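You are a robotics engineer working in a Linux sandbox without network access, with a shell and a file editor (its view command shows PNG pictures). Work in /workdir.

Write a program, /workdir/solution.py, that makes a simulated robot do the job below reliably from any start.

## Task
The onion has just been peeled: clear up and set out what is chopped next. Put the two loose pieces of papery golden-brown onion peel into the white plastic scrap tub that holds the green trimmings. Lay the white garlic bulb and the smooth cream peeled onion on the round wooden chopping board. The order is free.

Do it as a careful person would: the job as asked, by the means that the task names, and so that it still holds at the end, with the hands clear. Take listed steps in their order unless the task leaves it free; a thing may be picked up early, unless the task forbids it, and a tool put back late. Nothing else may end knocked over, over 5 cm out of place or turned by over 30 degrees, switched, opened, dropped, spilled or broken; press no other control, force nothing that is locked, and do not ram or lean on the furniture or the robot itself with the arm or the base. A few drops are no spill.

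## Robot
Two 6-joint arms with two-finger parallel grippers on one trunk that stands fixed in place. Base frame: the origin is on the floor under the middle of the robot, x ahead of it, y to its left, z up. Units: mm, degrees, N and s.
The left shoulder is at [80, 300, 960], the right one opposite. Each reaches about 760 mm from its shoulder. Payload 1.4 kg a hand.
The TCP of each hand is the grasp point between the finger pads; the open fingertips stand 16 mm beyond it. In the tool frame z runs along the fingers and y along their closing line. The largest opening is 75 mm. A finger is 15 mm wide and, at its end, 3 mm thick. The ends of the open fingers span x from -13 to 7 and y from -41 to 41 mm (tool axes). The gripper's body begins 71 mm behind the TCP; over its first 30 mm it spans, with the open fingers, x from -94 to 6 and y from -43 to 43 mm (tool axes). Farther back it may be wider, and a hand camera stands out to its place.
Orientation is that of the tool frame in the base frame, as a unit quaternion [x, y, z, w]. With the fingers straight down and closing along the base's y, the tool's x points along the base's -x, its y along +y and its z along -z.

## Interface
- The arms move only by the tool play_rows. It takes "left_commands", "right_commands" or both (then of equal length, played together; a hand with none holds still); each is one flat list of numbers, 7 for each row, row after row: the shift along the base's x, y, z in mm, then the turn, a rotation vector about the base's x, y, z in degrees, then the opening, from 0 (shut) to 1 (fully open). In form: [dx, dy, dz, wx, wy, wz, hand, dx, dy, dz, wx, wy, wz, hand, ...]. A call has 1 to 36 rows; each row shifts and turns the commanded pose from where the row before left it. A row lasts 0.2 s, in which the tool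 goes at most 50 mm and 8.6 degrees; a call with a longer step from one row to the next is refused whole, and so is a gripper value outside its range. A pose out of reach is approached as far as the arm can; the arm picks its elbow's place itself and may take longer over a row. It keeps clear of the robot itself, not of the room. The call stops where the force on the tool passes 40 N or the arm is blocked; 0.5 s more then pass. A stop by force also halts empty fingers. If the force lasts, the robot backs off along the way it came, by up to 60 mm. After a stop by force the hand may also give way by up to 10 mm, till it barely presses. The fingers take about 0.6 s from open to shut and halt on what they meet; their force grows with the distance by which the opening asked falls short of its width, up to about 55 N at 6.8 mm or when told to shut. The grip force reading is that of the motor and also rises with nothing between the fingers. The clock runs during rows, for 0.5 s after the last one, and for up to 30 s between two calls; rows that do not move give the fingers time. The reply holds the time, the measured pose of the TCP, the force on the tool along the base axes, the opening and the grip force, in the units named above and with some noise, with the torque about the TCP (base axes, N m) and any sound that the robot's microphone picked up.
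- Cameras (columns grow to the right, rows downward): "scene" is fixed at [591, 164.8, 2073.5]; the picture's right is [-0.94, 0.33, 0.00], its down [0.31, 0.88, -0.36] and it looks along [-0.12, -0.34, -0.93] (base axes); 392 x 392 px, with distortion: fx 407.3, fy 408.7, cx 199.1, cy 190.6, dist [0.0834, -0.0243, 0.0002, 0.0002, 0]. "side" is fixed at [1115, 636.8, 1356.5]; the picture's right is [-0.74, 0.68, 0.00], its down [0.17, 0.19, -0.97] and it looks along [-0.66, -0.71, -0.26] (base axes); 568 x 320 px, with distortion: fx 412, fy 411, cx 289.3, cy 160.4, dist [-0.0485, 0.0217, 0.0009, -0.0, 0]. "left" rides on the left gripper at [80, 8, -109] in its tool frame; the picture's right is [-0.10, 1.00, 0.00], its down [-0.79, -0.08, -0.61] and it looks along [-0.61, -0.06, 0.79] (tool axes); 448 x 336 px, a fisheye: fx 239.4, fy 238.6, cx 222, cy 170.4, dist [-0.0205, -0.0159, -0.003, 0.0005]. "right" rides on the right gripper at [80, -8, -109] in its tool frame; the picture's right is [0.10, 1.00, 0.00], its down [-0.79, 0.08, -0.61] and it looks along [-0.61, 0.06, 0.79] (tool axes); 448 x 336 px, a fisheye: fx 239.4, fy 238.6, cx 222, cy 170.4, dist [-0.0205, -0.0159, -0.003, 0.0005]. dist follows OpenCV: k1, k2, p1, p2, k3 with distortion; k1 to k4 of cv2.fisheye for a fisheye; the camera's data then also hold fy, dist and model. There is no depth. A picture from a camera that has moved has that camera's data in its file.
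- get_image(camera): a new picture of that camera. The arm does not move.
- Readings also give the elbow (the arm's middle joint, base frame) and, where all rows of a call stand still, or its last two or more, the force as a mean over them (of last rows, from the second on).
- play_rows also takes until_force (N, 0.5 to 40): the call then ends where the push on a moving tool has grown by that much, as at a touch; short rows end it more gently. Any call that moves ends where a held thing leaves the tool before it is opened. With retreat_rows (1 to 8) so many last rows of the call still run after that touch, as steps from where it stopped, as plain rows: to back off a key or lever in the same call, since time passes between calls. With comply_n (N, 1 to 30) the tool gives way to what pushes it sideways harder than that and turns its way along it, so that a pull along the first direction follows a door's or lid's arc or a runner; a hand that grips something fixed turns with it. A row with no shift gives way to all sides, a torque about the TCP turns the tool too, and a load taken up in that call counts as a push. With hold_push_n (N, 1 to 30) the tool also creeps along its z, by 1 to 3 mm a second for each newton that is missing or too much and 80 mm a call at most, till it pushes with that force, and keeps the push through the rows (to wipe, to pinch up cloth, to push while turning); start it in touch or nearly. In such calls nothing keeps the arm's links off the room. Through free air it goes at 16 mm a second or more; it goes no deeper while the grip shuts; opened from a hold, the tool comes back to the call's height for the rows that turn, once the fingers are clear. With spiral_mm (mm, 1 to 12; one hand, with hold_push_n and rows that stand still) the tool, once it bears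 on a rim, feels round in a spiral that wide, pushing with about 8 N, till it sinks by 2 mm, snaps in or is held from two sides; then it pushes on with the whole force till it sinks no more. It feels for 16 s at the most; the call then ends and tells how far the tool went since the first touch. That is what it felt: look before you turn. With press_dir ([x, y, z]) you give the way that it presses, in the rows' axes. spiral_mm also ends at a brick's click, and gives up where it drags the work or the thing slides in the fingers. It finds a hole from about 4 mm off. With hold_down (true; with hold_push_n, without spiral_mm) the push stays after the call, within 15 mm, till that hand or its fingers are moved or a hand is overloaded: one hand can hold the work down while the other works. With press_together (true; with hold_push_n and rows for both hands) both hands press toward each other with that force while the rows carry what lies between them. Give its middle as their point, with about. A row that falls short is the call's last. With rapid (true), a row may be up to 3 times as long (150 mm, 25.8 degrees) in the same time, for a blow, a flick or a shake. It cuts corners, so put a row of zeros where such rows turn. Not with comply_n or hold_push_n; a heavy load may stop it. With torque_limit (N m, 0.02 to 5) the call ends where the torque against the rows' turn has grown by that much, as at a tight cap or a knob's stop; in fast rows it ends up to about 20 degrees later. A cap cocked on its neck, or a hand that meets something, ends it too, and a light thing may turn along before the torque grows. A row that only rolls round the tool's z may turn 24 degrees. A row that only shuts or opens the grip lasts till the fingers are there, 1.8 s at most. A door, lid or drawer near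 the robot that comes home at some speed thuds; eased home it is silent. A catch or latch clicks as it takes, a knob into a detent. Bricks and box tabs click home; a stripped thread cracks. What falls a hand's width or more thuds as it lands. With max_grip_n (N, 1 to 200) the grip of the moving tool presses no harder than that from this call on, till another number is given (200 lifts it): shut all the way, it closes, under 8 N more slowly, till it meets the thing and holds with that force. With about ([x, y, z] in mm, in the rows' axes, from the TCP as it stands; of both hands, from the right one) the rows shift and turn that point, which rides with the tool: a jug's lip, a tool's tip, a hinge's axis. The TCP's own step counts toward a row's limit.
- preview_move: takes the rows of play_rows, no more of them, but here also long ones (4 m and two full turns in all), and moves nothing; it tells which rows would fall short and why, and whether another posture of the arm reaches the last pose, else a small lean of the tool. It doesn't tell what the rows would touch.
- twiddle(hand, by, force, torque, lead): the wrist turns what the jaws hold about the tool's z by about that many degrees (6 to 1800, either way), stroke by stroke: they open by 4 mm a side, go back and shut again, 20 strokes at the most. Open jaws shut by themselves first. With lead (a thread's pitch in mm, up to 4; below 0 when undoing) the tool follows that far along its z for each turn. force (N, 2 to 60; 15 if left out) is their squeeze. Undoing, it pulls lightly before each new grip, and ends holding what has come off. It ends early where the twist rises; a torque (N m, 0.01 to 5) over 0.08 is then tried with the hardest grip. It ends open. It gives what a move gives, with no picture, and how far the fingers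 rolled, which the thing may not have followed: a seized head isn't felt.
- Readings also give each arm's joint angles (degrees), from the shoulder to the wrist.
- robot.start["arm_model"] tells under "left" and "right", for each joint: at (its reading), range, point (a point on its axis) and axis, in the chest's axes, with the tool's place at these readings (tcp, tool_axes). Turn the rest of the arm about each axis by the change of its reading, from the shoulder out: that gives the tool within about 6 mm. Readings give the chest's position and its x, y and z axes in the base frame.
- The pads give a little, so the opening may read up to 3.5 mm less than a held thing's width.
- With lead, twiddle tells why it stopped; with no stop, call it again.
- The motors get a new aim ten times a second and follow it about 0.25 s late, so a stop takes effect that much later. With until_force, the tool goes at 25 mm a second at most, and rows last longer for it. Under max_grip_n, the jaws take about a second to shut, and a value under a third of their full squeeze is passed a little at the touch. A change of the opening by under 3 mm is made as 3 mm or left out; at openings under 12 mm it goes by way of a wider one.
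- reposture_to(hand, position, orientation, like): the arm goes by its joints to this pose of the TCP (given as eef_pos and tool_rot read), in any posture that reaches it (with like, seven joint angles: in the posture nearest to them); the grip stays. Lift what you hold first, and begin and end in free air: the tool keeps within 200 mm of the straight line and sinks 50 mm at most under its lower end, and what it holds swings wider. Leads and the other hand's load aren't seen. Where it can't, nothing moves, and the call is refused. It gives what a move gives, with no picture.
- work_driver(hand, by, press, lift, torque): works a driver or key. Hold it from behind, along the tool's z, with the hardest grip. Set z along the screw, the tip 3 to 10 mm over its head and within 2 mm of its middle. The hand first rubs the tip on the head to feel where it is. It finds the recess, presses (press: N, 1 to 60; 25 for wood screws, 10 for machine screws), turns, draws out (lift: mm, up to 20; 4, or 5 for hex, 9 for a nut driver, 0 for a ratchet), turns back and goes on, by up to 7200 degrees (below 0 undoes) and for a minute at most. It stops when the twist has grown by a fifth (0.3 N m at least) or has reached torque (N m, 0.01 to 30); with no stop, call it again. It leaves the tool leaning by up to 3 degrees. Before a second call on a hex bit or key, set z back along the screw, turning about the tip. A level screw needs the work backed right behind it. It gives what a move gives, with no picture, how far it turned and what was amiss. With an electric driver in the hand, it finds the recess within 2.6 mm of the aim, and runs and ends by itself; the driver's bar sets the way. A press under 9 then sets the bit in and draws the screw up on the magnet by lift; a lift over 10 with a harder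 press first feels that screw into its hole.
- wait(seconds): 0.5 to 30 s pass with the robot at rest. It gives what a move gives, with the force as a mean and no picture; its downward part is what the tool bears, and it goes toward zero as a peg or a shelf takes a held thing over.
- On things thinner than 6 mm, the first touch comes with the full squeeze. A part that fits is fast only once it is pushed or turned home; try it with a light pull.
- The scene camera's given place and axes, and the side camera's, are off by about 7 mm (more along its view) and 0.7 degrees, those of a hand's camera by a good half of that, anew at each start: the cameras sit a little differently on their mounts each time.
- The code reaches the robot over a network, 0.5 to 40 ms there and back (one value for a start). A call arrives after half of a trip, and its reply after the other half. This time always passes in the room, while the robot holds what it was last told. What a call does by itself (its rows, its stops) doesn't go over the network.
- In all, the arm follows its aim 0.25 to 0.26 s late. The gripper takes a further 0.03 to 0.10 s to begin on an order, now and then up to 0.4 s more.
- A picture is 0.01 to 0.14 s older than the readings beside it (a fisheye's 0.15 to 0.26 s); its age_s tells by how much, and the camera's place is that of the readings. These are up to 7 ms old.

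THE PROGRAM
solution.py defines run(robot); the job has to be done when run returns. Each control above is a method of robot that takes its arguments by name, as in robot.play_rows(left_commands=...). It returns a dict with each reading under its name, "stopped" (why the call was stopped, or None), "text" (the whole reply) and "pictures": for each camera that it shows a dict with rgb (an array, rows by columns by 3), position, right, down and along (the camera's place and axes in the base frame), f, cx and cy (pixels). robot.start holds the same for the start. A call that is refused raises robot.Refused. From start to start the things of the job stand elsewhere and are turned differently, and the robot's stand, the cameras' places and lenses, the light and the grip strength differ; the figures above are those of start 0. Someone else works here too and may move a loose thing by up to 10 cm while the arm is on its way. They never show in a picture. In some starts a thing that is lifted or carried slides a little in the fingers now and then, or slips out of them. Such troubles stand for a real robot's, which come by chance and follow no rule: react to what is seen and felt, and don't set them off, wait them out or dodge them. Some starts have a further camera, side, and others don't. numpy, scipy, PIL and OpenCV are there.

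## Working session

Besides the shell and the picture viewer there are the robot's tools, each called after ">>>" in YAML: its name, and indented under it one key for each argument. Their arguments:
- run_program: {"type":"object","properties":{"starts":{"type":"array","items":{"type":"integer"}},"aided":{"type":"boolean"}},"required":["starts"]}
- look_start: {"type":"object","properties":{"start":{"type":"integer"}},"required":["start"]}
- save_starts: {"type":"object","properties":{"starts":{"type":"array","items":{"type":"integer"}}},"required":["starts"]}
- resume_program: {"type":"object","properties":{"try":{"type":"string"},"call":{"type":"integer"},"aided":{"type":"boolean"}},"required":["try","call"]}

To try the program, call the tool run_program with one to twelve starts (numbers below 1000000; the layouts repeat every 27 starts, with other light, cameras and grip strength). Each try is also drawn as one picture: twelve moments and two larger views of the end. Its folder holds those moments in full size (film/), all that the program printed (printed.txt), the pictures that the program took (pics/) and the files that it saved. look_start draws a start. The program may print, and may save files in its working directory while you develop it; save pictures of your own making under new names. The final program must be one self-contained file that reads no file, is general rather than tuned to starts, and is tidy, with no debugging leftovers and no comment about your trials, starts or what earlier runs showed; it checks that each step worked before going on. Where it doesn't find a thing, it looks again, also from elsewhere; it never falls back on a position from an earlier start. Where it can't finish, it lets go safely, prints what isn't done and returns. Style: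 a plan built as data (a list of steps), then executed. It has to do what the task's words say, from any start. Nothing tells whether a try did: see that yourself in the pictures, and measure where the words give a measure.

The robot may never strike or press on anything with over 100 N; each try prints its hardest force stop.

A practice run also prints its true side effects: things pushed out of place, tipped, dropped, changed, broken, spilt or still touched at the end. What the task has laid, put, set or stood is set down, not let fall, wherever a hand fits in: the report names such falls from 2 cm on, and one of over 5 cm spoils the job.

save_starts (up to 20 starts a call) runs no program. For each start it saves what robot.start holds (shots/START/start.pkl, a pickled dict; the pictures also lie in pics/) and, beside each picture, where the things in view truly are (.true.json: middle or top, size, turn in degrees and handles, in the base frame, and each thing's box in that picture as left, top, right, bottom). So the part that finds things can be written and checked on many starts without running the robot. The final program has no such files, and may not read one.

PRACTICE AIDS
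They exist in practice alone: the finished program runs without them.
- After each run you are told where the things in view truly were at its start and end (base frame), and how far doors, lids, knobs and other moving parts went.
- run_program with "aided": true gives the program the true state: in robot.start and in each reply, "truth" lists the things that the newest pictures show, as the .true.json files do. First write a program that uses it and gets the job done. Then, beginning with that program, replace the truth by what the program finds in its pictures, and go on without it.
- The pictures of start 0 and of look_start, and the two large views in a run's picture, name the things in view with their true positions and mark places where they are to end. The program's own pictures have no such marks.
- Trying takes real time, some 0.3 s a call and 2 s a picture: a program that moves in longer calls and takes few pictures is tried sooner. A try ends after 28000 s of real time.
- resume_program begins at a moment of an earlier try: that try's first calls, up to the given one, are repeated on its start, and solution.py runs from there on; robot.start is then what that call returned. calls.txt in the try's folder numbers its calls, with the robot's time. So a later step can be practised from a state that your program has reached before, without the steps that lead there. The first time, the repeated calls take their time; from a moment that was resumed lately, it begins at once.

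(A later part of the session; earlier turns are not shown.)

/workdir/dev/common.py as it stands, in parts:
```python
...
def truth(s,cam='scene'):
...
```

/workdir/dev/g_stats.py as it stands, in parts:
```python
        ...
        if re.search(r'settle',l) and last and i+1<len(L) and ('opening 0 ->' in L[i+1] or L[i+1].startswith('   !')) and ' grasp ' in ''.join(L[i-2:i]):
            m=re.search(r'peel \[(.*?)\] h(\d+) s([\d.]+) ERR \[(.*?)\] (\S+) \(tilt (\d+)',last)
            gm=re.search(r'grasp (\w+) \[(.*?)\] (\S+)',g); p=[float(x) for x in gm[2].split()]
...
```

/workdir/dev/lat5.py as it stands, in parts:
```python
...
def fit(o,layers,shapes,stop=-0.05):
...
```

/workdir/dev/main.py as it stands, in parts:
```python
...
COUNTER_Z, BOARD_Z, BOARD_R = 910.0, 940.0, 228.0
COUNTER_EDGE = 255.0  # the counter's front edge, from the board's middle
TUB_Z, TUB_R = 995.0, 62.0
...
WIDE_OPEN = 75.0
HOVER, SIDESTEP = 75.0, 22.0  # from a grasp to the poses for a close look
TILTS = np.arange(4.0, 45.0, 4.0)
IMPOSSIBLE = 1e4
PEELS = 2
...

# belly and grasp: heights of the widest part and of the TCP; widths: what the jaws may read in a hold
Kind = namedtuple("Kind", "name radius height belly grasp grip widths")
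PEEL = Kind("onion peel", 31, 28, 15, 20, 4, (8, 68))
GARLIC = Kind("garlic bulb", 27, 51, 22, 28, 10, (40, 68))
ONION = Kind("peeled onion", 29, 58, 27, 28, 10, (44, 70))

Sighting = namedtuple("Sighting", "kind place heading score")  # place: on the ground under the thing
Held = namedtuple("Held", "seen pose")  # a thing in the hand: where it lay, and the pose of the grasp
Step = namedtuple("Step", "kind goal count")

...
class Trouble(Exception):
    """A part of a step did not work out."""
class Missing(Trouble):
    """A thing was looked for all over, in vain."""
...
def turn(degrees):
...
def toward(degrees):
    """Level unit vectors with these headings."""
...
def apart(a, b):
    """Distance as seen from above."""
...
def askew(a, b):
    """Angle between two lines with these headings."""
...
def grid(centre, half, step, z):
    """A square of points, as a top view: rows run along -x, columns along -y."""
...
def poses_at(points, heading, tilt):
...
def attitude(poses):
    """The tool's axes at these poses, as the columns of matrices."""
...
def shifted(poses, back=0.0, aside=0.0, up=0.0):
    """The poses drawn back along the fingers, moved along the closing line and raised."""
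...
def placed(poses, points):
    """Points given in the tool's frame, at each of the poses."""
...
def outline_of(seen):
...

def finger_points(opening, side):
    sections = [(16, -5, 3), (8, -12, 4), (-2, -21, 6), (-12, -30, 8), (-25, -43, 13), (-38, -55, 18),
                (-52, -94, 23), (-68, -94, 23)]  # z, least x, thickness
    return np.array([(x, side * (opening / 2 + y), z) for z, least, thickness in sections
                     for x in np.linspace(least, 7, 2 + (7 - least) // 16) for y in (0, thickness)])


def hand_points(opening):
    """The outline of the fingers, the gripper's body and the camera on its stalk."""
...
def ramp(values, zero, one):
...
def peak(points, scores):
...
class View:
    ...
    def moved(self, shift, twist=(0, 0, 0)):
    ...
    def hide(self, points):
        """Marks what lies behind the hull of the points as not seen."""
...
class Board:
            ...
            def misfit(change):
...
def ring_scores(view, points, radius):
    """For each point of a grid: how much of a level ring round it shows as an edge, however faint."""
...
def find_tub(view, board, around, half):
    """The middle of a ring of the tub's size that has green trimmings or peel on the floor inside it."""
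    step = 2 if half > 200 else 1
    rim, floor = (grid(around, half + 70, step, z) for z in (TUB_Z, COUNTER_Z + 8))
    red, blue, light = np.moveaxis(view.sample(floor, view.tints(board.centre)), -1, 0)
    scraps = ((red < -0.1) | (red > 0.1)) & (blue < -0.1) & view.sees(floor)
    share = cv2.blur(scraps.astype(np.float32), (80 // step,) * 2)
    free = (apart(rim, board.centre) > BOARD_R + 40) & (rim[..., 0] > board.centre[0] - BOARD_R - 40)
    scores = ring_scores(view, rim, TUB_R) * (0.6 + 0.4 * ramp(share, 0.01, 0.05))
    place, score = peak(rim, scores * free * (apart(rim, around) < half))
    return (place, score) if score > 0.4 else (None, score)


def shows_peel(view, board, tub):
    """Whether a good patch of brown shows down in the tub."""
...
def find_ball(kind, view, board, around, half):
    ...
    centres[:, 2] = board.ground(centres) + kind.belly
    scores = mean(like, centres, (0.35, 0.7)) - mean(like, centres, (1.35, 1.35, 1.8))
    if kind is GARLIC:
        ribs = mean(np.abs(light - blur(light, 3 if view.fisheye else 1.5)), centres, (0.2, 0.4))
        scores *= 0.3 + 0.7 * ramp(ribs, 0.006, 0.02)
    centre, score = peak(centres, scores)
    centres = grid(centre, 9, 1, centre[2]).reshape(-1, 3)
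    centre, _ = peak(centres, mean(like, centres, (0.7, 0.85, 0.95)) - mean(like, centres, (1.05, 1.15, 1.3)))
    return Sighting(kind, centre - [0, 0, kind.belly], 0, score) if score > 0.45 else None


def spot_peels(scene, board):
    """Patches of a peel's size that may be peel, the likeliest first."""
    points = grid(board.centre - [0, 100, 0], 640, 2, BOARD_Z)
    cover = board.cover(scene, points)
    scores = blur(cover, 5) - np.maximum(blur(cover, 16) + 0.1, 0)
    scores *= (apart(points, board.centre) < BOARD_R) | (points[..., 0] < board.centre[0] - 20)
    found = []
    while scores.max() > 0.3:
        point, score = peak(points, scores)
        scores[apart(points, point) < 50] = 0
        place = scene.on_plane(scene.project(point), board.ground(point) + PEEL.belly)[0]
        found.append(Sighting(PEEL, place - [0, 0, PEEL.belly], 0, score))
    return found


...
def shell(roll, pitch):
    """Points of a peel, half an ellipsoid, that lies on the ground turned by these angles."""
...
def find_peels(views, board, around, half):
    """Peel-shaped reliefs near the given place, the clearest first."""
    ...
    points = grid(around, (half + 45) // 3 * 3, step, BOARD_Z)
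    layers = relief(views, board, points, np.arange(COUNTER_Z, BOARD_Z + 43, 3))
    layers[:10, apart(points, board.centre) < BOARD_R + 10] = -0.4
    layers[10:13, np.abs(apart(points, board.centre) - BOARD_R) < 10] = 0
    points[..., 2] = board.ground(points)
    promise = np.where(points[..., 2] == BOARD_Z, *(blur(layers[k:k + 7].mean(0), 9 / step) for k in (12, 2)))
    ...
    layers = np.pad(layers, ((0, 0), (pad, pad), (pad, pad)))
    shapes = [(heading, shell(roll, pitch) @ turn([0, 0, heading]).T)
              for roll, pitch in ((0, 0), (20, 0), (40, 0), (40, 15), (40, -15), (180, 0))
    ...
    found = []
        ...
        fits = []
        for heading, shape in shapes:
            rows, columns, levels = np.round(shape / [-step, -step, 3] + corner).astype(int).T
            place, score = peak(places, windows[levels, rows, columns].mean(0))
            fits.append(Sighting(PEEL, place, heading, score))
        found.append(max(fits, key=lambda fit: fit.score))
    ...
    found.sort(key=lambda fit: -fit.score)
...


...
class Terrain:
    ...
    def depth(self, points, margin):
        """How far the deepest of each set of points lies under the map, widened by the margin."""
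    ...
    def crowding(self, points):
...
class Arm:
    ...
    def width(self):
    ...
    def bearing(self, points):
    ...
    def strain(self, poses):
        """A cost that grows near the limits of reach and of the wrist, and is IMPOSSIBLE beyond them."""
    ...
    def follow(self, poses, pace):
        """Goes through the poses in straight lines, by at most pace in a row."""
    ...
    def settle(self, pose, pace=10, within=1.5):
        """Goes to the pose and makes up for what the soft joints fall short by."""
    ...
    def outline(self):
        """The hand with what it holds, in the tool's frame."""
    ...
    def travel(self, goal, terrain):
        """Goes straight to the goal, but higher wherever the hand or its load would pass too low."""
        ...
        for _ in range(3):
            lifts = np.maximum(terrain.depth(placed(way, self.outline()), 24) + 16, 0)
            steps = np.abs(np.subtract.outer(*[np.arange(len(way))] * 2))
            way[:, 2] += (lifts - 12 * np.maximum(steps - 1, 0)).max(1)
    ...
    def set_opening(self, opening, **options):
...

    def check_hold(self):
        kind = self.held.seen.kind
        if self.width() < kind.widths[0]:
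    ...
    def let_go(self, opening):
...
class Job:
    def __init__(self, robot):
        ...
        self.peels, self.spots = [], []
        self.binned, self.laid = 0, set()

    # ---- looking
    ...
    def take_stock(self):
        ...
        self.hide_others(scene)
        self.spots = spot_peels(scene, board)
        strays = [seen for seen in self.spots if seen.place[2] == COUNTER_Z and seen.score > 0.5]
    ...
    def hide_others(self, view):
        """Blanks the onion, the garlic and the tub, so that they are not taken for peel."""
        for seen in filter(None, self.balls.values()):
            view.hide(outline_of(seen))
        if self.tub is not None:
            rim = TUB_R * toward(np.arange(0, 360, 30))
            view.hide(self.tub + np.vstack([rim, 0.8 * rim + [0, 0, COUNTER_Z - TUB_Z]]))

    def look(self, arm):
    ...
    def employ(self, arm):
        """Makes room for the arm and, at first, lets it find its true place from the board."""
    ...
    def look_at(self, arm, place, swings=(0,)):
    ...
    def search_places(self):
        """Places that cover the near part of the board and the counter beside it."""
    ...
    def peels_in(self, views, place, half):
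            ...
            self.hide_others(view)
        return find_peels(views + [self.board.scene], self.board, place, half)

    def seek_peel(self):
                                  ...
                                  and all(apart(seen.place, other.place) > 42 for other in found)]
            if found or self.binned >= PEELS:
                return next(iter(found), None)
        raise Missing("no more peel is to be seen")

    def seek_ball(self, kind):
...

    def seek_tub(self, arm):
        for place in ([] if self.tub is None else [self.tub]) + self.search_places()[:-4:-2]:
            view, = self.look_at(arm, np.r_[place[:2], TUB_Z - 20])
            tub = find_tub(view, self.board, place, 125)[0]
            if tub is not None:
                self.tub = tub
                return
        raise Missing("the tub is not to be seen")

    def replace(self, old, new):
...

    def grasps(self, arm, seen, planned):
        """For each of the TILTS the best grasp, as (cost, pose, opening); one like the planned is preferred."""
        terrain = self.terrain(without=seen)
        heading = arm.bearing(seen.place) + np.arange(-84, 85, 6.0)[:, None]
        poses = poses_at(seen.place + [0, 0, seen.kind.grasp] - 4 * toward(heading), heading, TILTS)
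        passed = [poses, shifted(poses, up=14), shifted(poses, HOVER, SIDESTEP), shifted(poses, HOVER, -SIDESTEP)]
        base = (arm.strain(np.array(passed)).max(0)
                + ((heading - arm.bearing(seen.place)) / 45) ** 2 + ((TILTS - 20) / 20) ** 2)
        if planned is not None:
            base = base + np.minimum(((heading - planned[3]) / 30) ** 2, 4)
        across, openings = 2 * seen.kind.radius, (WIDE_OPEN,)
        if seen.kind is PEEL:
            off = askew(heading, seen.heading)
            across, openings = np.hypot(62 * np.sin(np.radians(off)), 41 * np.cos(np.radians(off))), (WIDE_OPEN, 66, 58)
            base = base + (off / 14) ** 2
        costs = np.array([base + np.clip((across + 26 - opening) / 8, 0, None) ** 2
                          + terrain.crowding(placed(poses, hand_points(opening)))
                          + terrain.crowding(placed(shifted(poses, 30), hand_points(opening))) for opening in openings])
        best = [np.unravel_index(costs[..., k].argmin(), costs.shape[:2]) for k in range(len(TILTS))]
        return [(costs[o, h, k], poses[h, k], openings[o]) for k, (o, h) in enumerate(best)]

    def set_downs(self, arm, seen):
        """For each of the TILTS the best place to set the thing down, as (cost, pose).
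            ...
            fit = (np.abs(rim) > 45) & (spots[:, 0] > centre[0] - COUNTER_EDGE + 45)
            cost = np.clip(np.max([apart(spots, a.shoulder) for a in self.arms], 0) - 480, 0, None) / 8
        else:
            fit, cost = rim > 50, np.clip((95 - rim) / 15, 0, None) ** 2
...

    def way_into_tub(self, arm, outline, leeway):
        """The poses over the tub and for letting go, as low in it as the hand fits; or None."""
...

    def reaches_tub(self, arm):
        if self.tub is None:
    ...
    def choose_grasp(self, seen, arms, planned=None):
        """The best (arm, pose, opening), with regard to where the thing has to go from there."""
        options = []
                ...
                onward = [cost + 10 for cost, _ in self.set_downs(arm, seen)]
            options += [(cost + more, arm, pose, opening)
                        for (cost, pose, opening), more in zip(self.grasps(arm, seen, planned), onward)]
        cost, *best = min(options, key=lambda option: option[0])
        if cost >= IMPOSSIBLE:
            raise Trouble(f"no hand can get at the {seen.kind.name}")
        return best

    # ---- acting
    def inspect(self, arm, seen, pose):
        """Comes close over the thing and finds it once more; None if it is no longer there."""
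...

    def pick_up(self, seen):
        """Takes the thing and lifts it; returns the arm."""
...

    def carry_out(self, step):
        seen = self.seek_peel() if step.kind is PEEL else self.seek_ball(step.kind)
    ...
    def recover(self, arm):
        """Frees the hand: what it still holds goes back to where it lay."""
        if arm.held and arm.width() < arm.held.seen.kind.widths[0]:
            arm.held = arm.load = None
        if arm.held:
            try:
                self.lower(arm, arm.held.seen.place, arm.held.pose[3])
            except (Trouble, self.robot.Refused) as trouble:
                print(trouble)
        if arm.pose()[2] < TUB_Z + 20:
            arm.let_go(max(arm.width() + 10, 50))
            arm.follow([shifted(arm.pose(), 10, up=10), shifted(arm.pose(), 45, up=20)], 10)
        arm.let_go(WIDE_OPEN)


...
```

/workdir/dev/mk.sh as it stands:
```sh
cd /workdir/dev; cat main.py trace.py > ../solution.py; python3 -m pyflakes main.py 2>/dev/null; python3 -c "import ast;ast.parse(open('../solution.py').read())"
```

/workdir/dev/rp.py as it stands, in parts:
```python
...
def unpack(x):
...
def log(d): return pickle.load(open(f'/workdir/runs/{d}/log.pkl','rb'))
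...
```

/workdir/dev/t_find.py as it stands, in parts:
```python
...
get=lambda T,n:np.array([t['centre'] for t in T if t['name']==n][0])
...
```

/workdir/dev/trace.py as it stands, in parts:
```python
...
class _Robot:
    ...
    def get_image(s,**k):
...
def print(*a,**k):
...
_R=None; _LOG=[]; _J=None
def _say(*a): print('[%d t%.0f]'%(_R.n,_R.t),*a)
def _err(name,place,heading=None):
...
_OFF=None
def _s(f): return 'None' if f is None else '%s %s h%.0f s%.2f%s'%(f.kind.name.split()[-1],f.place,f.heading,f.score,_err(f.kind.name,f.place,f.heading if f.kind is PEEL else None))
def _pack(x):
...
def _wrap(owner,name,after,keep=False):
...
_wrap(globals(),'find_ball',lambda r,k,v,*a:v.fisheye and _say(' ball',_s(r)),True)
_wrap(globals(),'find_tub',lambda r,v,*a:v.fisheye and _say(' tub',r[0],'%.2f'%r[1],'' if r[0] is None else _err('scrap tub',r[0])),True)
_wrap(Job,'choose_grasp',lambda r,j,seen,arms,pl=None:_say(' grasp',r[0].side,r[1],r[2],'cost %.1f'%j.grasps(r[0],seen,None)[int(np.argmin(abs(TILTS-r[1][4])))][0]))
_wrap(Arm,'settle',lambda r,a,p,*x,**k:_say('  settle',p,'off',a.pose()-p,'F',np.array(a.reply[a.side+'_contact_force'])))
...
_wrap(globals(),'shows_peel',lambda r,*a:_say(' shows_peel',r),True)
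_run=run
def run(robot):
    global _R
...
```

```bash
cd /workdir; grep -v "locate\|spots" runs/008_start117/trace.txt | cut -c1-190 | sed -n '1,70p' | grep -v "opening\|employ"; cat dev/t_plan.py
```

```text
[3 t6] STOCK board [635.8 293.2 940. ] tub [ 447.8 -156.8  995. ]  ERR [-3.  8.] | onion [509.8  17.2 910. ] h0 s1.00 ERR [-2.  6.] | bulb [425.8 456.2 910. ] h0 s0.96 ERR [6. 3.] |
[11 t23]  peels peel [617.8 246.1 940. ] h170 s0.56 ERR [-0.  1.] -1 (tilt 0) |
[11 t23]  grasp left [613.9 246.9 960.  -11.5  36. ] 75.0 cost 0.7
[18 t31]  peels peel [617.8 246.1 940. ] h0 s0.57 ERR [-0.  1.] 9 (tilt 0) |
[18 t31]  grasp left [613.8 246.1 960.    0.5  36. ] 75.0 cost 0.7
[20 t35]   settle [589.1 245.9 994.    0.5  36. ] off [-0.9 -0.5  1.  -0.2  0.2] F [-4.5  1.5 -1.1]
[25 t40]   settle [613.8 246.1 960.    0.5  36. ] off [ 1.2 -0.3 -0.2  0.   0.5] F [ 2.2 -1.2  2.5]
[34 t56]   settle [435.4 -26.2 928.9 -25.9  36.1] off [ 0.4 -0.9  0.8 -0.   0.4] F [ 0.2 -0.2  2. ]
[39 t66] STOCK board [635.9 293.  940. ] tub [ 447.9 -155.   995. ]  ERR [-3. 10.] | onion [509.9  17.  910. ] h0 s0.97 ERR [-2.  6.] | bulb [426.9 457.  910. ] h0 s0.96 ERR [7. 4.] | peel [
[47 t86]  peels peel [439.8 -18.7 910. ] h140 s1.08 ERR [-2.2  5.3] -4 (tilt 0) |
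[47 t86]  grasp right [436.1 -17.1 930.  -23.5  36. ] 66 cost 4.0
[54 t96]  peels peel [441.3 -18.7 910. ] h140 s0.97 ERR [-0.7  5.3] -4 (tilt 0) |
[54 t96]  grasp right [437.6 -17.1 930.  -23.6  40. ] 66 cost 4.3
[55 t97]   settle [412.9  -6.3 962.2 -23.6  40. ] off [ 1.5 -0.9 -1.5 -0.4 -0.8] F [2.5 3.  1.4]
[59 t102]   settle [437.6 -17.1 930.  -23.6  40. ] off [ 0.2  0.3 -0.3 -0.2  0.5] F [-0.3  0.1  2. ]
[64 t111]  tub [ 446.9 -158.   995. ] 0.79  ERR [-4.  7.]
[66 t115]   settle [ 439.4 -160.8 1033.    20.2   16. ] off [-0.8 -1.6 -0.  -0.3  0. ] F [-4.3 -0.7 -2.6]
[67 t115]  tub [ 445.9 -159.   995. ] 0.77  ERR [-5.  6.]
[68 t116]   settle [ 438.4 -161.8 1033.    20.2   16. ] off [ 0.1 -0.8  0.6 -0.   0.3] F [-0.1  1.3  1.7]
[72 t121]   settle [ 440.3 -161.1  989.5   20.2   16. ] off [ 1.3  0.7  3.1  0.1 -0.1] F [2.  1.5 1.1]
[73 t122]   settle [ 442.2 -160.4  946.    20.2   16. ] off [ 0.4  0.6  1.7  0.1 -0.5] F [4.1 2.  0.8]
[78 t129]  shows_peel True
[80 t133] STOCK board [635.9 293.1 940. ] tub [ 447.9 -156.9  995. ]  ERR [-3.  8.] | onion [509.9  17.1 910. ] h0 s1.00 ERR [-2.  6.] | bulb [427.9 456.1 910. ] h0 s0.96 ERR [8. 3.] |
[86 t143]  peels peel [480.8 194.3 940. ] h220 s0.48 ERR [-2.   6.2] -16 (tilt 36) |
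[86 t143]  grasp left [477.5 192.1 960.   33.9  36. ] 75.0 cost 2.0
[93 t152]  peels peel [477.8 192.8 940. ] h220 s0.41 ERR [-5.   4.7] -16 (tilt 36) |
[93 t152]  grasp left [474.5 190.6 960.   33.6  24. ] 75.0 cost 1.4
[94 t154]   settle [460.2 181.1 998.4  33.6  24. ] off [-1.7 -0.   2.1  0.2  0.7] F [-8.1  3.4 -4.7]
[97 t158]   settle [474.5 190.6 960.   33.6  24. ] off [ 0.3 -0.2  1.5  0.   0.6] F [-0.5 -0.8  1.9]
   ! 101 stopped in row 16 (left hand): the held thing left the tool; the commanded pose is now the measured one ['heard: thud'] F 3
the left arm stopped: stopped in row 16 (left hand): the held thing left the tool; the commanded pose is now the measured one
[106 t177]   settle [474.7 190.7 958.9  33.6  24.4] off [ 0.3  0.  -0.7 -0.1 -0.1] F [ 1.  -0.8  1.8]
the onion peel has slipped from the fingers
[113 t188] STOCK board [635.8 293.1 940. ] tub [ 447.8 -156.9  995. ]  ERR [-3.  8.] | onion [509.8  16.1 910. ] h0 s1.00 ERR [-2.  5.] | bulb [427.8 456.1 910. ] h0 s0.94 ERR [8. 3.] |
[119 t199]  peels
[125 t207]  peels
[131 t214]  peels
[137 t223]  peels
[143 t234]  peels
[149 t245]  peels
[156 t257]  peels
no more peel is to be seen
from t_find import *
class Fake:
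    def __init__(s,st): s.start=st
    def get_image(s,camera): return {'pictures':{camera:s.pic}}
def job(s):
    st=load(s); R=Fake(st); v,T=scene(s); R.pic=dict(v.picture,position=v.position); j=Job(R); j.rest=lambda a:None; j.take_stock(); return j,T
if __name__=='__main__':
  for s in range(27):
    j,T=job(s); t0=time.time()
    if s==0: print([a.strain(a.rest_pose()) for a in j.arms])
    j.peels=[Sighting(PEEL,np.r_[t['centre'][:2],940],t['yaw'],1) for t in T if t['name']=='onion peel']
    j.balls={k:Sighting(k,np.r_[get(T,k.name)[:2],910],0,1) for k in (ONION,GARLIC)}
    line=f'{s} tub '+' '.join('-' if (w:=j.way_into_tub(a,hand_points(54),9)) is None else 'z%d t%d'%(w[1][2],w[1][4]) for a in j.arms)
    for seen in [*j.peels,*j.balls.values()]:
        try:
            a,p,o=j.choose_grasp(seen,j.arms); k=int(np.argmin(abs(TILTS-p[4]))); c=j.grasps(a,seen,None)[k][0]
            line+=f' | {a.side[0]} h{p[3]-a.bearing(p):.0f} t{p[4]:.0f} c{c:.0f}'+(f' o{o:.0f} off{askew(p[3],seen.heading):.0f}' if seen.kind is PEEL else '')
            if seen.kind is not PEEL or not j.reaches_tub(a):
                c,q=j.set_downs(a,seen)[k]; line+=f' ->{(q[:2]-(0 if seen.kind is PEEL else j.board.centre[:2])).round()} c{c:.0f}'
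                if seen.kind is not PEEL: j.replace(seen,Sighting(seen.kind,np.r_[q[:2],940],0,1))
            if seen.kind is PEEL: j.replace(seen,None)
        except Trouble as e: line+=f' | {e}'
    print(line)
```

```bash
cd /workdir/dev; cat > t_tubz.py <<'EOF'
from rp import *
import main,os
for d in sorted(os.listdir('/workdir/runs')):
    if not os.path.exists(f'/workdir/runs/{d}/log.pkl') or d<'007': continue
    n=0
    for e in log(d):
        if e[0]!='find_tub' or e[2][3]>200: continue
        n+=1
        if n>4 and not (d.endswith('116') and e[1]>500): continue
        v,b,around,half=unpack(e[2]); t=np.array(e[4]['scrap tub'][0]['centre'])+e[5]; t[2]=TUB_Z
        R=[]
        for dz in range(-12,25,3):
            pts=grid(t,110,1,TUB_Z+dz); p,s=peak(pts,ring_scores(v,pts,TUB_R)*(apart(pts,t)<45)); R.append((s,dz,p))
        s,dz,p=max(R,key=lambda r:r[0])
        print(d[3:],e[1],'cam z%.0f d%.0f'%(v.position[2]-TUB_Z,apart(v.position,t)),'best dz',dz,'err',(p-t)[:2],' '.join('%2.0f'%(100*r[0]) for r in R),flush=True)
EOF
time python3 t_tubz.py
```

```text
_start0 32 cam z151 d127 best dz -6 err [ 4. -9.] 71 75 77 77 74 69 61 51 43 37 33 32 31
_start0 35 cam z112 d114 best dz -6 err [ 3. -8.] 66 70 72 72 68 60 47 40 38 34 32 32 32
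_start0 70 cam z160 d125 best dz -9 err [-3. -6.] 79 79 78 74 66 59 53 45 43 42 41 40 39
_start0 74 cam z120 d122 best dz -9 err [-1. -6.] 70 72 71 66 56 43 34 35 34 34 31 30 32
_start1 66 cam z145 d151 best dz 0 err [1. 2.] 71 73 73 73 75 74 66 51 43 43 43 44 42
_start1 69 cam z103 d123 best dz 0 err [1. 1.] 67 70 73 75 78 75 59 50 45 38 34 41 41
_start1 142 cam z108 d191 best dz 6 err [-2.  8.] 55 63 66 68 69 74 79 71 54 44 40 39 35
_start1 148 cam z55 d138 best dz 3 err [3. 5.] 51 49 60 61 64 72 64 56 56 52 48 44 43
_start4 93 cam z165 d115 best dz 3 err [6. 1.] 72 74 75 76 80 82 77 65 49 36 35 37 37
_start4 97 cam z122 d108 best dz 0 err [6. 2.] 73 72 74 77 80 77 62 43 35 34 39 41 41
_start4 175 cam z161 d131 best dz 3 err [5. 1.] 76 76 76 77 79 80 75 64 49 38 33 37 40
_start4 179 cam z122 d109 best dz 0 err [6. 1.] 69 70 71 72 75 72 60 44 31 32 36 38 39
_start5 28 cam z123 d181 best dz -3 err [ 1. -4.] 74 76 76 77 75 71 62 54 44 32 29 27 26
_start5 33 cam z75 d142 best dz -3 err [ 2. -6.] 61 65 69 70 66 59 39 35 37 36 45 51 50
_start5 72 cam z121 d179 best dz -12 err [ 9. -6.] 75 74 75 74 74 72 64 53 43 37 36 34 28
_start5 77 cam z76 d141 best dz -6 err [ 5. -3.] 59 65 67 65 61 54 32 35 36 37 43 49 51
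_start110 127 cam z150 d142 best dz -3 err [-9. -6.] 61 66 69 70 70 70 69 62 49 40 42 46 50
_start110 131 cam z106 d130 best dz 0 err [-7. -9.] 54 57 61 63 67 66 59 48 48 44 39 40 44
_start111 71 cam z155 d130 best dz -9 err [ 0. -4.] 78 79 78 76 74 67 54 41 35 32 32 34 35
_start111 74 cam z117 d115 best dz -9 err [-1. -3.] 70 72 72 72 65 51 37 36 37 38 36 35 33
_start111 113 cam z158 d124 best dz -3 err [0. 2.] 71 76 78 80 79 78 78 74 64 49 41 38 37
_start111 116 cam z109 d112 best dz 3 err [-2.  1.] 54 63 68 71 73 74 72 61 41 31 32 35 37
_start114 30 cam z153 d146 best dz 3 err [-4. -2.] 82 84 84 84 84 86 83 72 56 42 34 28 29
_start114 34 cam z111 d119 best dz -3 err [-1. -1.] 70 75 77 77 77 74 63 44 29 27 29 31 34
_start114 116 cam z157 d146 best dz 3 err [-4. -2.] 78 80 81 80 80 81 78 69 54 40 33 33 36
_start114 120 cam z109 d121 best dz 0 err [-3. -3.] 67 72 74 75 77 74 62 42 28 28 30 33 33
_start115 30 cam z162 d112 best dz -9 err [ 2. -3.] 72 75 75 73 72 72 69 61 49 40 39 38 38
_start115 33 cam z115 d112 best dz -3 err [ 0. -1.] 67 72 74 75 74 75 68 51 31 30 30 28 28
_start115 136 cam z157 d111 best dz -6 err [ 0. -2.] 72 75 76 75 73 72 70 63 50 35 34 32 34
_start115 139 cam z108 d114 best dz -3 err [ 0. -1.] 64 70 72 73 73 73 63 46 32 29 29 31 30
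_start116 28 cam z116 d173 best dz 9 err [-4. -6.] 50 53 61 70 73 73 75 77 76 71 56 47 45
_start116 32 cam z61 d121 best dz 6 err [ -1. -10.] 41 45 51 55 58 62 72 65 65 60 53 42 41
_start116 34 cam z117 d162 best dz 12 err [-5. -5.] 51 52 57 68 71 71 73 76 77 73 57 53 48
_start116 39 cam z66 d116 best dz 6 err [ 1. -7.] 52 55 58 59 59 71 75 71 68 61 55 45 43
_start116 522 cam z129 d153 best dz -6 err [ 3. -2.] 69 75 75 74 72 70 63 50 46 46 41 36 33
_start116 526 cam z86 d125 best dz 0 err [ 0. -2.] 50 58 71 74 74 70 62 48 42 34 34 38 43
_start116 625 cam z133 d159 best dz -6 err [ 3. -1.] 68 72 73 72 71 69 64 51 43 42 42 38 35
_start116 628 cam z86 d130 best dz -3 err [ 2. -2.] 51 61 71 73 72 69 63 52 39 37 28 31 40
_start117 64 cam z161 d127 best dz 0 err [-4.  7.] 74 74 74 76 79 79 72 61 52 48 48 47 47
_start117 67 cam z120 d117 best dz -3 err [-4.  6.] 73 75 75 77 77 72 62 50 42 37 36 41 42
_start118 62 cam z145 d115 best dz -9 err [1. 5.] 70 70 68 66 65 63 55 49 50 50 50 49 49
_start118 65 cam z115 d110 best dz 0 err [-1.  3.] 64 66 70 71 73 70 60 50 49 48 46 48 49
_start118 105 cam z116 d186 best dz 6 err [-3.  4.] 61 65 65 64 67 71 71 62 51 47 52 52 48
_start118 108 cam z62 d142 best dz 3 err [0. 3.] 48 59 63 58 62 70 54 49 45 41 39 39 42
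_start119 31 cam z120 d173 best dz 0 err [-5.  3.] 72 75 79 84 84 74 59 54 46 42 40 38 34
_start119 35 cam z73 d134 best dz 0 err [-5.  2.] 75 76 78 83 84 60 51 49 54 56 54 52 50
_start119 68 cam z129 d175 best dz -3 err [-1.  0.] 74 75 79 80 80 71 53 43 38 35 35 35 34
_start119 72 cam z81 d136 best dz 0 err [-4.  0.] 72 73 77 81 81 60 49 44 39 39 42 50 51
_start121 99 cam z156 d150 best dz 3 err [-2.  5.] 72 75 76 76 82 85 82 72 59 48 46 43 40
_start121 103 cam z115 d122 best dz 3 err [-1.  5.] 69 71 72 74 81 82 71 53 45 42 40 42 44
_start121 170 cam z104 d187 best dz 6 err [-5. -3.] 58 61 60 64 70 76 78 69 56 48 45 44 42
_start121 176 cam z67 d127 best dz 0 err [ 3. -7.] 44 47 61 62 65 59 64 56 50 52 44 36 37
real	0m18.873s
user	0m17.800s
sys	0m0.982s
```

```bash
cd /workdir/dev; cp main.py main_v2.py; python3 - <<'EOF'
s=open('main.py').read()
def rep(a,b,n=1):
    global s
    assert s.count(a)==n,(s.count(a),a)
    s=s.replace(a,b)

rep('''# belly and grasp: heights of the widest part and of the TCP; widths: what the jaws may read in a hold
Kind = namedtuple("Kind", "name radius height belly grasp grip widths")
PEEL = Kind("onion peel", 31, 28, 15, 20, 4, (8, 68))
GARLIC = Kind("garlic bulb", 27, 51, 22, 28, 10, (40, 68))
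ONION = Kind("peeled onion", 29, 58, 27, 28, 10, (44, 70))

Sighting = namedtuple("Sighting", "kind place heading score")  # place: on the ground under the thing
Held = namedtuple("Held", "seen pose")  # a thing in the hand: where it lay, and the pose of the grasp
''','''# A grip goes round the thing's middle, or aside of it to pinch a wall; up is from the kind's grasp height.
Grip = namedtuple("Grip", "aside up opening")
AROUND = (Grip(0, 0, WIDE_OPEN),)
PINCH_OR_AROUND = (Grip(19, 0, 38), Grip(-19, 0, 38), Grip(0, -6, WIDE_OPEN), Grip(0, -6, 60))

# belly and grasp: heights of the widest part and of the TCP; widths: what the jaws may read in a hold
Kind = namedtuple("Kind", "name radius height belly grasp force widths grips")
PEEL = Kind("onion peel", 31, 28, 15, 24, 4, (1.8, 68), PINCH_OR_AROUND)
GARLIC = Kind("garlic bulb", 27, 51, 22, 28, 10, (40, 68), AROUND)
ONION = Kind("peeled onion", 29, 58, 27, 28, 10, (44, 70), AROUND)

# place: on the ground under the thing; roll: of a peel about its length, which raises its left wall
Sighting = namedtuple("Sighting", "kind place heading roll score")
Held = namedtuple("Held", "seen pose grip")  # a thing in the hand: where it lay and how it was taken
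''')
rep('Sighting(kind, centre - [0, 0, kind.belly], 0, score)','Sighting(kind, centre - [0, 0, kind.belly], 0, 0, score)')
rep('Sighting(PEEL, place - [0, 0, PEEL.belly], 0, score)','Sighting(PEEL, place - [0, 0, PEEL.belly], 0, 0, score)')
rep('shapes = [(heading, shell(roll, pitch)','shapes = [(heading, roll, shell(roll, pitch)')
rep('for heading, shape in shapes:','for heading, roll, shape in shapes:')
rep('fits.append(Sighting(PEEL, place, heading, score))','fits.append(Sighting(PEEL, place, heading, roll, score - 0.05 * (roll == 180)))')

# tub finder
rep('''    scores = ring_scores(view, rim, TUB_R) * (0.6 + 0.4 * ramp(share, 0.01, 0.05))
    place, score = peak(rim, scores * free * (apart(rim, around) < half))
    return (place, score) if score > 0.4 else (None, score)
''','''    bare = 0.75 if view.fisheye else 0.6
    scores = ring_scores(view, rim, TUB_R) * (bare + (1 - bare) * ramp(share, 0.01, 0.05))
    place, score = peak(rim, scores * free * (apart(rim, around) < half))
    return (place, score) if score > 0.4 else (None, score)
''')

# travel clearance
rep('''            lifts = np.maximum(terrain.depth(placed(way, self.outline()), 24) + 16, 0)
''','''            sag = 14 * ramp(apart(way, self.shoulder), 420, 560)
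            lifts = np.maximum(terrain.depth(placed(way, self.outline()), 24) + 16 + sag, 0)
''')

rep('''    def check_hold(self):
''','''    def shut(self, force):
        """Shuts the jaws, and goes on if the thing only shifts between them."""
        try:
            self.set_opening(0, max_grip_n=force)
        except Trouble as trouble:
            print(trouble)
            self.set_opening(0)
        self.set_opening(0)

    def check_hold(self):
''')

rep('''        self.binned, self.laid = 0, set()
''','''        self.binned, self.laid, self.misses = 0, set(), Counter()
''')

rep('''        """Blanks the onion, the garlic and the tub, so that they are not taken for peel."""
        for seen in filter(None, self.balls.values()):
            view.hide(outline_of(seen))
        if self.tub is not None:
            rim = TUB_R * toward(np.arange(0, 360, 30))
            view.hide(self.tub + np.vstack([rim, 0.8 * rim + [0, 0, COUNTER_Z - TUB_Z]]))
''','''        """Blanks the onion and the garlic, so that they are not taken for peel."""
        for seen in filter(None, self.balls.values()):
            view.hide(outline_of(seen))

    def outside_tub(self, peels):
        return [seen for seen in peels if self.tub is None or apart(seen.place, self.tub) > TUB_R - 8]
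''')
rep('self.spots = spot_peels(scene, board)','self.spots = self.outside_tub(spot_peels(scene, board))')
rep('return find_peels(views + [self.board.scene], self.board, place, half)','return self.outside_tub(find_peels(views + [self.board.scene], self.board, place, half))')

rep('''            if found or self.binned >= PEELS:
                return next(iter(found), None)
        raise Missing("no more peel is to be seen")
''','''            if self.binned >= PEELS and not found:
                return None
            for seen in found:
                if self.choose_grasp(seen, self.arms):
                    return seen
        raise Missing("no more peel is to be seen within reach")
''')

rep('''    def seek_tub(self, arm):
        for place in ([] if self.tub is None else [self.tub]) + self.search_places()[:-4:-2]:
            view, = self.look_at(arm, np.r_[place[:2], TUB_Z - 20])
            tub = find_tub(view, self.board, place, 125)[0]
            if tub is not None:
                self.tub = tub
                return
        raise Missing("the tub is not to be seen")
''','''    def sight_tub(self, arm, view, around, half):
        """Whether the view shows the tub; the size of its rim also tells how far the arm sags."""
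        (tub, _), sag = max(((find_tub(view.moved([0, 0, -sag]), self.board, around, half), sag)
                             for sag in (0, 5, 10, 15)), key=lambda fit: fit[0][1] - 0.002 * fit[1])
        if tub is not None:
            self.tub, arm.shift = tub, arm.shift - [0, 0, sag]
        return tub is not None

    def seek_tub(self, arm):
        for place in ([] if self.tub is None else [self.tub]) + self.search_places()[:-4:-2]:
            if self.sight_tub(arm, *self.look_at(arm, np.r_[place[:2], TUB_Z - 20]), place, 125):
                return
        raise Missing("the tub is not to be seen")
''')

a=s.index('    def grasps(self'); b=s.index('    def set_downs(self')
s=s[:a]+'''    def grasps(self, arm, seen, planned):
        """For each of the TILTS the best (cost, pose at the thing's middle, grip); near the planned is better."""
        terrain, grips = self.terrain(without=seen), seen.kind.grips
        heading = arm.bearing(seen.place) + np.arange(-84, 85, 6.0)[:, None]
        middles = poses_at(seen.place + [0, 0, seen.kind.grasp] - 4 * toward(heading), heading, TILTS)
        base = ((heading - arm.bearing(seen.place)) / 45) ** 2 + ((TILTS - 20) / 20) ** 2
        if planned is not None:
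            base = base + np.minimum(((heading - planned[3]) / 30) ** 2, 4)
        costs = []
        for grip in grips:
            poses = shifted(middles, 0, grip.aside, grip.up)
            passed = [poses, shifted(poses, up=14), *(shifted(middles, HOVER, way * SIDESTEP) for way in (1, -1))]
            costs.append(base + arm.strain(np.array(passed)).max(0)
                         + (misfit(grip, seen, heading) + 3 * self.misses[grip] if seen.kind is PEEL else 0)
                         + sum(terrain.crowding(placed(shifted(poses, back), hand_points(grip.opening)))
                               for back in (0, 30)))
        costs = np.array(costs)
        best = [np.unravel_index(costs[..., k].argmin(), costs.shape[:2]) for k in range(len(TILTS))]
        return [(costs[g, h, k], middles[h, k], grips[g]) for k, (g, h) in enumerate(best)]

'''+s[b:]

rep('''def finger_points(opening, side):
''','''def misfit(grip, peel, heading):
    """How badly a grip with these headings suits a peel, which is best pinched by its higher long wall."""
    off = askew(heading, peel.heading)
    if grip.aside:
        lowness = ramp(np.sign(grip.aside) * np.cos(np.radians(heading - peel.heading)), 0.5, -0.5)
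        return (off / 20) ** 2 + (20 if peel.roll == 180 else lowness * peel.roll ** 2 / 64)
    across = np.hypot(62 * np.sin(np.radians(off)), 41 * np.cos(np.radians(off)))
    return 8 + (off / 14) ** 2 + np.clip((across + 26 - grip.opening) / 8, 0, None) ** 2


def finger_points(opening, side):
''')

rep('''            cost = np.clip(np.max([apart(spots, a.shoulder) for a in self.arms], 0) - 480, 0, None) / 8
''','''            cost = (np.clip(np.max([apart(spots, a.shoulder) for a in self.arms], 0) - 500, 0, None) / 8
                    + np.clip(centre[0] - COUNTER_EDGE + 100 - spots[:, 0], 0, None) / 8)
''')

a=s.index('    def way_into_tub(self'); b=s.index('    def reaches_tub(self')
s=s[:a]+'''    def way_into_tub(self, arm, outline, leeway, aside=0.0):
        """The poses over the tub and for letting go, as low in it as the hand fits; or None."""
        terrain, lowest = self.terrain(), COUNTER_Z + PEEL.grasp + (15, 27)[min(self.binned, 1)]
        swing, tilt, ahead, rise = (a.ravel() for a in np.meshgrid(
            (-15, 0, 15), TILTS, np.arange(-16, 17, 4), np.arange(0, leeway + 1, 3)))
        heading = arm.bearing(self.tub) + swing
        middle = self.tub + aside * toward(heading + 90)
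        inside = poses_at(middle + ahead[:, None] * toward(heading) + (lowest + rise - TUB_Z)[:, None] * [0, 0, 1],
                          heading, tilt)
        above = poses_at(middle + [0, 0, 50] + (ahead / 2 - 6)[:, None] * toward(heading), heading, tilt)
        cost = (np.maximum(arm.strain(inside), arm.strain(above)) + rise / 4 + (swing / 15) ** 2
                + ((tilt - arm.pose()[4]) / 25) ** 2)
        for share in (0, 0.25, 0.5):
            points = placed(inside + share * (above - inside), outline)
            cost = cost + terrain.crowding(points) / 2 + IMPOSSIBLE * (terrain.depth(points, 2) > 0)
        return (above[cost.argmin()], inside[cost.argmin()]) if cost.min() < IMPOSSIBLE else None

'''+s[b:]

rep('''        """The best (arm, pose, opening), with regard to where the thing has to go from there."""''','''        """The best (arm, pose, grip), with regard to where the thing has to go from there; or None."""''')
rep('''            options += [(cost + more, arm, pose, opening)
                        for (cost, pose, opening), more in zip(self.grasps(arm, seen, planned), onward)]
        cost, *best = min(options, key=lambda option: option[0])
        if cost >= IMPOSSIBLE:
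            raise Trouble(f"no hand can get at the {seen.kind.name}")
        return best
''','''            options += [(cost + more, arm, pose, grip)
                        for (cost, pose, grip), more in zip(self.grasps(arm, seen, planned), onward)]
        cost, *best = min(options, key=lambda option: option[0])
        return best if cost < IMPOSSIBLE else None
''')

a=s.index('    def pick_up(self'); b=s.index('    def carry_out(self')
s=s[:a]+'''    def close_in(self, seen):
        """Looks and plans in turn till the grasp is certain; returns (arm, sighting, pose, grip)."""
        arms, planned = self.arms, None
        for _ in range(4):
            grasp = self.choose_grasp(seen, arms, planned) or self.choose_grasp(seen, self.arms)
            if grasp is None:
                raise Trouble(f"no hand can get at the {seen.kind.name}")
            arm, pose, grip = grasp
            if arms == [arm] and apart(pose, planned) < 15 and np.abs(pose - planned)[3:].max() < 25:
                return arm, seen, shifted(pose, 0, grip.aside, grip.up), grip
            self.employ(arm)
            fresh = self.inspect(arm, seen, pose)
            if fresh is None:
                raise Trouble(f"the {seen.kind.name} is no longer where it was")
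            self.replace(seen, fresh)
            seen, arms, planned = fresh, [arm], pose
        raise Trouble(f"the place of the {seen.kind.name} is not certain")

    def pick_up(self, seen):
        """Takes the thing and lifts it; returns the arm."""
        kind = seen.kind
        arm, seen, pose, grip = self.close_in(seen)
        self.misses[grip] += 1
        arm.opening = grip.opening
        arm.settle(shifted(pose, 42), within=2.5)
        arm.follow([shifted(pose, 8)], 10)
        arm.settle(pose, 5)
        arm.shut(kind.force)
        if not kind.widths[0] < arm.width() < kind.widths[1]:
            raise Trouble(f"the fingers missed the {kind.name}")
        self.replace(seen, None)
        self.laid.discard(kind)
        arm.held = Held(seen, arm.pose(), grip)
        arm.load = (outline_of(seen) - arm.pose()[:3]) @ attitude(arm.pose())
        arm.lag = np.zeros(3)
        arm.follow([shifted(pose, up=14), shifted(pose, 30, up=14)], 8)
        arm.check_hold()
        self.misses.clear()
        return arm

    def set_down(self, arm):
        """Sets the held thing down on a free place."""
        seen, grasp, _ = arm.held
        cost, pose = self.set_downs(arm, seen)[np.abs(TILTS - grasp[4]).argmin()]
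        if cost >= IMPOSSIBLE:
            raise Trouble(f"there is no place for the {seen.kind.name}")
        self.lower(arm, pose[:3] + 4 * toward(pose[3]) - [0, 0, seen.kind.grasp], pose[3])
        self.laid.add(seen.kind)

    def lower(self, arm, place, heading):
        """Stands the held thing on the place as it stood before, and draws the hand back."""
        seen, grasp, grip = arm.held
        swing = heading - grasp[3]
        pose = poses_at(place + turn([0, 0, swing]) @ (grasp[:3] - seen.place) + [0, 0, 0.5], heading, grasp[4])
        arm.travel(shifted(pose, 15, up=14), self.terrain())
        self.look(arm)
        arm.follow([shifted(pose, up=8)], 8)
        arm.settle(pose, 4)
        arm.check_hold()
        arm.let_go(grip.opening)
        self.replace(seen, seen._replace(place=place, heading=seen.heading + swing, score=0))
        arm.follow([shifted(pose, 10, up=6), shifted(pose, HOVER)], 12)
        arm.set_opening(WIDE_OPEN)

    def put_in_tub(self, arm):
        """Lowers the held peel into the tub and lets go; False if the tub is out of this arm's reach."""
        for _ in range(3):
            self.seek_tub(arm)
            opening, planned = arm.width() + 16, self.tub
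            way = self.way_into_tub(arm, np.vstack([hand_points(opening), arm.load]), 21, 0.55 * arm.held.grip.aside)
            if way is None:
                return False
            arm.travel(way[0], self.terrain())
            arm.settle(way[0], within=3)
            if self.sight_tub(arm, self.look(arm), planned, 20):
                break
        else:
            raise Trouble("the tub does not show under the hand")
        above, inside = (pose + np.r_[self.tub - planned, 0, 0] for pose in way)
        arm.settle(above, within=2.5)
        arm.settle((above + inside) / 2, within=2.5)
        arm.settle(inside, 8, within=2)
        arm.check_hold()
        arm.let_go(opening)
        arm.follow([above], 10)
        arm.set_opening(WIDE_OPEN)
        if not (shows_peel(self.look(arm), self.board, self.tub)
                or shows_peel(self.look_at(arm, self.tub - [0, 0, 20])[0], self.board, self.tub)):
            raise Trouble("the peel does not show in the tub")
        self.binned += 1
        return True

'''+s[b:]

rep('''        if arm.held and arm.width() < arm.held.seen.kind.widths[0]:
            arm.held = arm.load = None
        if arm.held:
            try:
                self.lower(arm, arm.held.seen.place, arm.held.pose[3])
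            except (Trouble, self.robot.Refused) as trouble:
                print(trouble)
        if arm.pose()[2] < TUB_Z + 20:
            arm.let_go(max(arm.width() + 10, 50))
''','''        if arm.held:
            try:
                arm.shut(arm.held.seen.kind.force)
                arm.check_hold()
                return self.lower(arm, arm.held.seen.place, arm.held.pose[3])
            except (Trouble, self.robot.Refused) as trouble:
                print(trouble)
        if arm.pose()[2] < TUB_Z + 20:
            arm.let_go(max(arm.width() + 10, 30))
''')
open('main.py','w').write(s)

t=open('trace.py').read()
t=t.replace("'%s %s h%.0f s%.2f%s'%(f.kind.name.split()[-1],f.place,f.heading,f.score,","'%s %s h%.0f r%d s%.2f%s'%(f.kind.name.split()[-1],f.place,f.heading,f.roll,f.score,")
t=t.replace("lambda r,j,seen,arms,pl=None:_say(' grasp',r[0].side,r[1],r[2],","lambda r,j,seen,arms,pl=None:_say(' grasp NONE') if r is None else _say(' grasp',r[0].side,r[1],'%d/%d'%(r[2].aside,r[2].opening),")
t=t.replace("_wrap(globals(),'find_tub',lambda r,v,*a:v.fisheye and _say(' tub',r[0],'%.2f'%r[1],'' if r[0] is None else _err('scrap tub',r[0])),True)",
"_wrap(globals(),'find_tub',lambda r,v,*a:v.fisheye and _say('  locate tub',r[0],'%.2f'%r[1]),True)\n_wrap(Job,'sight_tub',lambda r,j,a,*x:_say(' tub',r,j.tub,'' if j.tub is None else _err('scrap tub',j.tub),'shift',a.shift))")
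t=t.replace("_run=run\n","_wrap(Job,'pick_up',lambda a,j,seen:(_R.get_image(camera=a.side),_say(' lifted w %.1f'%a.width(),[(t['centre'],t['yaw'],t['tilt']) for t in _R.truth.get(seen.kind.name,[])],'tcp',a.pose()-(0 if _OFF is None else np.r_[_OFF,0,0]))))\n_run=run\n")
open('trace.py','w').write(t)
g=open('g_stats.py').read()
g=g.replace(r"h(\d+) s([\d.]+) ERR",r"h(\d+) (?:r\d+ )?s([\d.]+) ERR")
open('g_stats.py','w').write(g)
p=open('t_plan.py').read()
p=p.replace("t['yaw'],1)","t['yaw'],t['tilt'] and 40,1)").replace(",0,1)",",0,0,1)").replace("o{o:.0f}","g{o.aside}/{o.opening:.0f}").replace("except Trouble as e","except (Trouble,TypeError) as e")
open('t_plan.py','w').write(p)
EOF
time python3 t_plan.py | cut -c1-260
```

```text
[array(0.9), array(0.9)]
0 tub - z949 t20 | r h-48 t36 c4 g-19/38 off29 | r h36 t44 c4 g19/38 off31 | r h0 t28 c0 ->[-93. -92.] c1 | l h18 t24 c1 ->[-153.    2.] c2
1 tub - z949 t28 | l h-36 t40 c3 g-19/38 off19 ->[434.  56.] c10 | l h18 t32 c1 g19/38 off7 ->[434.  56.] c10 | l h0 t20 c0 ->[-124.  -60.] c1 | l h-42 t20 c1 ->[-154.   29.] c3
2 tub - z949 t20 | l h36 t28 c1 g-19/38 off4 ->[434.  28.] c14 | l h-60 t40 c5 g19/38 off29 ->[434.  28.] c13 | l h0 t28 c0 ->[-109.  -59.] c1 | l h-30 t20 c0 ->[-124.   30.] c3
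3 tub - z949 t20 | l h18 t32 c1 g19/38 off11 ->[476.  28.] c5 | r h-30 t44 c2 g-19/38 off13 | r h0 t40 c1 ->[-108.  -77.] c1 | l h6 t24 c1 ->[-154.   17.] c2
4 tub - z949 t20 | l h42 t24 c1 g19/38 off6 ->[434. -27.] c9 | l h42 t44 c5 g19/38 off29 ->[434. -27.] c9 | l h0 t28 c0 ->[-109.  -74.] c1 | l h-30 t20 c0 ->[-139.   15.] c3
5 tub z955 t40 z952 t36 | l h-42 t44 c3 g19/38 off16 | l h-0 t32 c0 g19/38 off1 | l h-42 t28 c1 ->[-109.  -60.] c1 | l h-42 t20 c1 ->[-154.   44.] c3
6 tub - z949 t20 | r h0 t44 c12 g0/75 off7 | r h-18 t36 c1 g-19/38 off0 | r h0 t40 c1 ->[-138.  -33.] c2 | l h-0 t20 c0 ->[-139.   61.] c4
7 tub - z949 t16 | r h12 t44 c8 g-19/38 off40 | r h-30 t44 c3 g-19/38 off20 | l h0 t40 c1 ->[ -34. -118.] c1 | l h-12 t20 c0 ->[-124.  -28.] c3
8 tub z958 t44 z949 t20 | l h-42 t40 c3 g-19/38 off19 | l h12 t24 c0 g19/38 off3 | l h0 t36 c1 ->[ 11. -45.] c2 | l h-36 t24 c1 ->[-94. -60.] c2
9 tub - z949 t16 | l h54 t32 c2 g-19/38 off16 ->[434. -27.] c9 | l h-6 t36 c1 g-19/38 off2 ->[434. -27.] c10 | l h0 t28 c0 ->[-109.  -74.] c1 | l h-30 t20 c0 ->[-139.   74.] c5
10 tub - z949 t20 | l h-48 t40 c4 g-19/38 off26 ->[434.  28.] c13 | l h6 t24 c0 g19/38 off3 ->[434.  28.] c13 | l h0 t28 c0 ->[-79. -45.] c2 | l h-18 t24 c2 ->[-154.   15.] c2
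11 tub - z955 t40 | r h42 t40 c3 g-19/38 off23 | r h36 t44 c8 g19/38 off47 | r h0 t24 c0 ->[-109.  -91.] c1 | l h0 t40 c1 ->[-153.   18.] c3
12 tub - z952 t24 | r h-24 t44 c7 g-19/38 off45 | r h-30 t44 c8 g-19/38 off49 | l h0 t44 c3 ->[-64. -44.] c2 | l h-6 t20 c0 ->[-139.   31.] c3
13 tub - z952 t24 | l h-0 t36 c1 g19/38 off1 ->[476.  14.] c6 | l h54 t36 c4 g19/38 off24 ->[476.  14.] c5 | l h0 t24 c0 ->[-109.  -75.] c1 | l h-42 t20 c1 ->[-154.   14.] c2
14 tub - z949 t20 | l h18 t24 c0 g-19/38 off0 ->[434. -27.] c9 | l h0 t24 c0 g19/38 off2 ->[434. -27.] c10 | l h0 t28 c0 ->[ -94. -119.] c2 | l h-30 t20 c0 ->[-139.   45.] c3
15 tub - z949 t20 | l h-54 t40 c5 g19/38 off31 ->[476.  14.] c5 | l h12 t36 c1 g19/38 off13 ->[476.  14.] c6 | l h0 t24 c0 ->[-109.  -75.] c1 | l h-42 t20 c1 ->[-154.   14.] c2
16 tub - z949 t16 | l h-42 t24 c1 g-19/38 off15 ->[434. -27.] c10 | l h-42 t44 c3 g-19/38 off21 ->[434. -27.] c10 | l h0 t28 c0 ->[-109.  -74.] c1 | l h-30 t40 c1 ->[ -34. -134.] c2
17 tub - z949 t16 | l h6 t24 c0 g-19/38 off1 ->[434. -27.] c9 | l h-42 t44 c5 g-19/38 off27 ->[434. -27.] c9 | l h0 t28 c0 ->[-109.  -74.] c1 | l h-30 t20 c0 ->[-139.   59.] c4
18 tub - z949 t20 | l h-42 t24 c1 g19/38 off10 ->[434. -27.] c9 | l h-30 t44 c7 g-19/38 off47 ->[434. -27.] c9 | l h0 t28 c0 ->[-94. -89.] c1 | l h-24 t24 c1 ->[-139.   15.] c3
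19 tub - z949 t20 | l h-0 t36 c1 g-19/38 off2 ->[462. 126.] c14 | r h-36 t44 c3 g-19/38 off22 | r h-6 t44 c1 ->[-138.  -48.] c3 | l h-0 t24 c1 ->[-139.   46.] c3
20 tub z952 t36 z949 t32 | l h-30 t24 c0 g19/38 off2 | l h-36 t44 c9 g-19/38 off51 | l h0 t24 c0 ->[-94. -90.] c1 | l h-36 t24 c2 ->[-154.   -1.] c2
21 tub - z949 t20 | l h-6 t24 c0 g19/38 off1 ->[434. -27.] c9 | l h-30 t40 c2 g19/38 off14 ->[434. -27.] c10 | l h0 t28 c0 ->[-109.  -74.] c1 | l h-30 t20 c0 ->[-139.   15.] c3
22 tub z949 t40 z949 t28 | l h30 t28 c1 g-19/38 off11 | l h-36 t36 c2 g19/38 off13 | l h0 t20 c0 ->[-124.  -45.] c2 | l h-42 t24 c1 ->[-139.   59.] c4
23 tub - z949 t20 | l h0 t24 c0 g-19/38 off3 ->[434. -27.] c10 | l h-36 t44 c8 g-19/38 off49 ->[434. -27.] c10 | l h0 t28 c0 ->[-94. -89.] c1 | l h-24 t24 c1 ->[-139.   59.] c4
24 tub - z949 t20 | r h42 t36 c3 g19/38 off25 | r h36 t36 c2 g19/38 off16 | r h-0 t32 c0 ->[-109.  -77.] c1 | l h-0 t28 c0 ->[-153.   17.] c3
25 tub - z949 t20 | r h42 t44 c4 g-19/38 off28 | r h-48 t44 c5 g19/38 off32 | r h0 t40 c1 ->[-108.  -77.] c1 | l h6 t20 c1 ->[-154.   17.] c2
26 tub - z949 t20 | r h18 t44 c6 g-19/38 off33 | r h-24 t36 c1 g-19/38 off4 | r h-0 t44 c1 ->[-123.  -92.] c3 | l h-6 t20 c0 ->[-154.    1.] c2
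real	2m12.092s
user	2m6.302s
sys	0m2.861s
```

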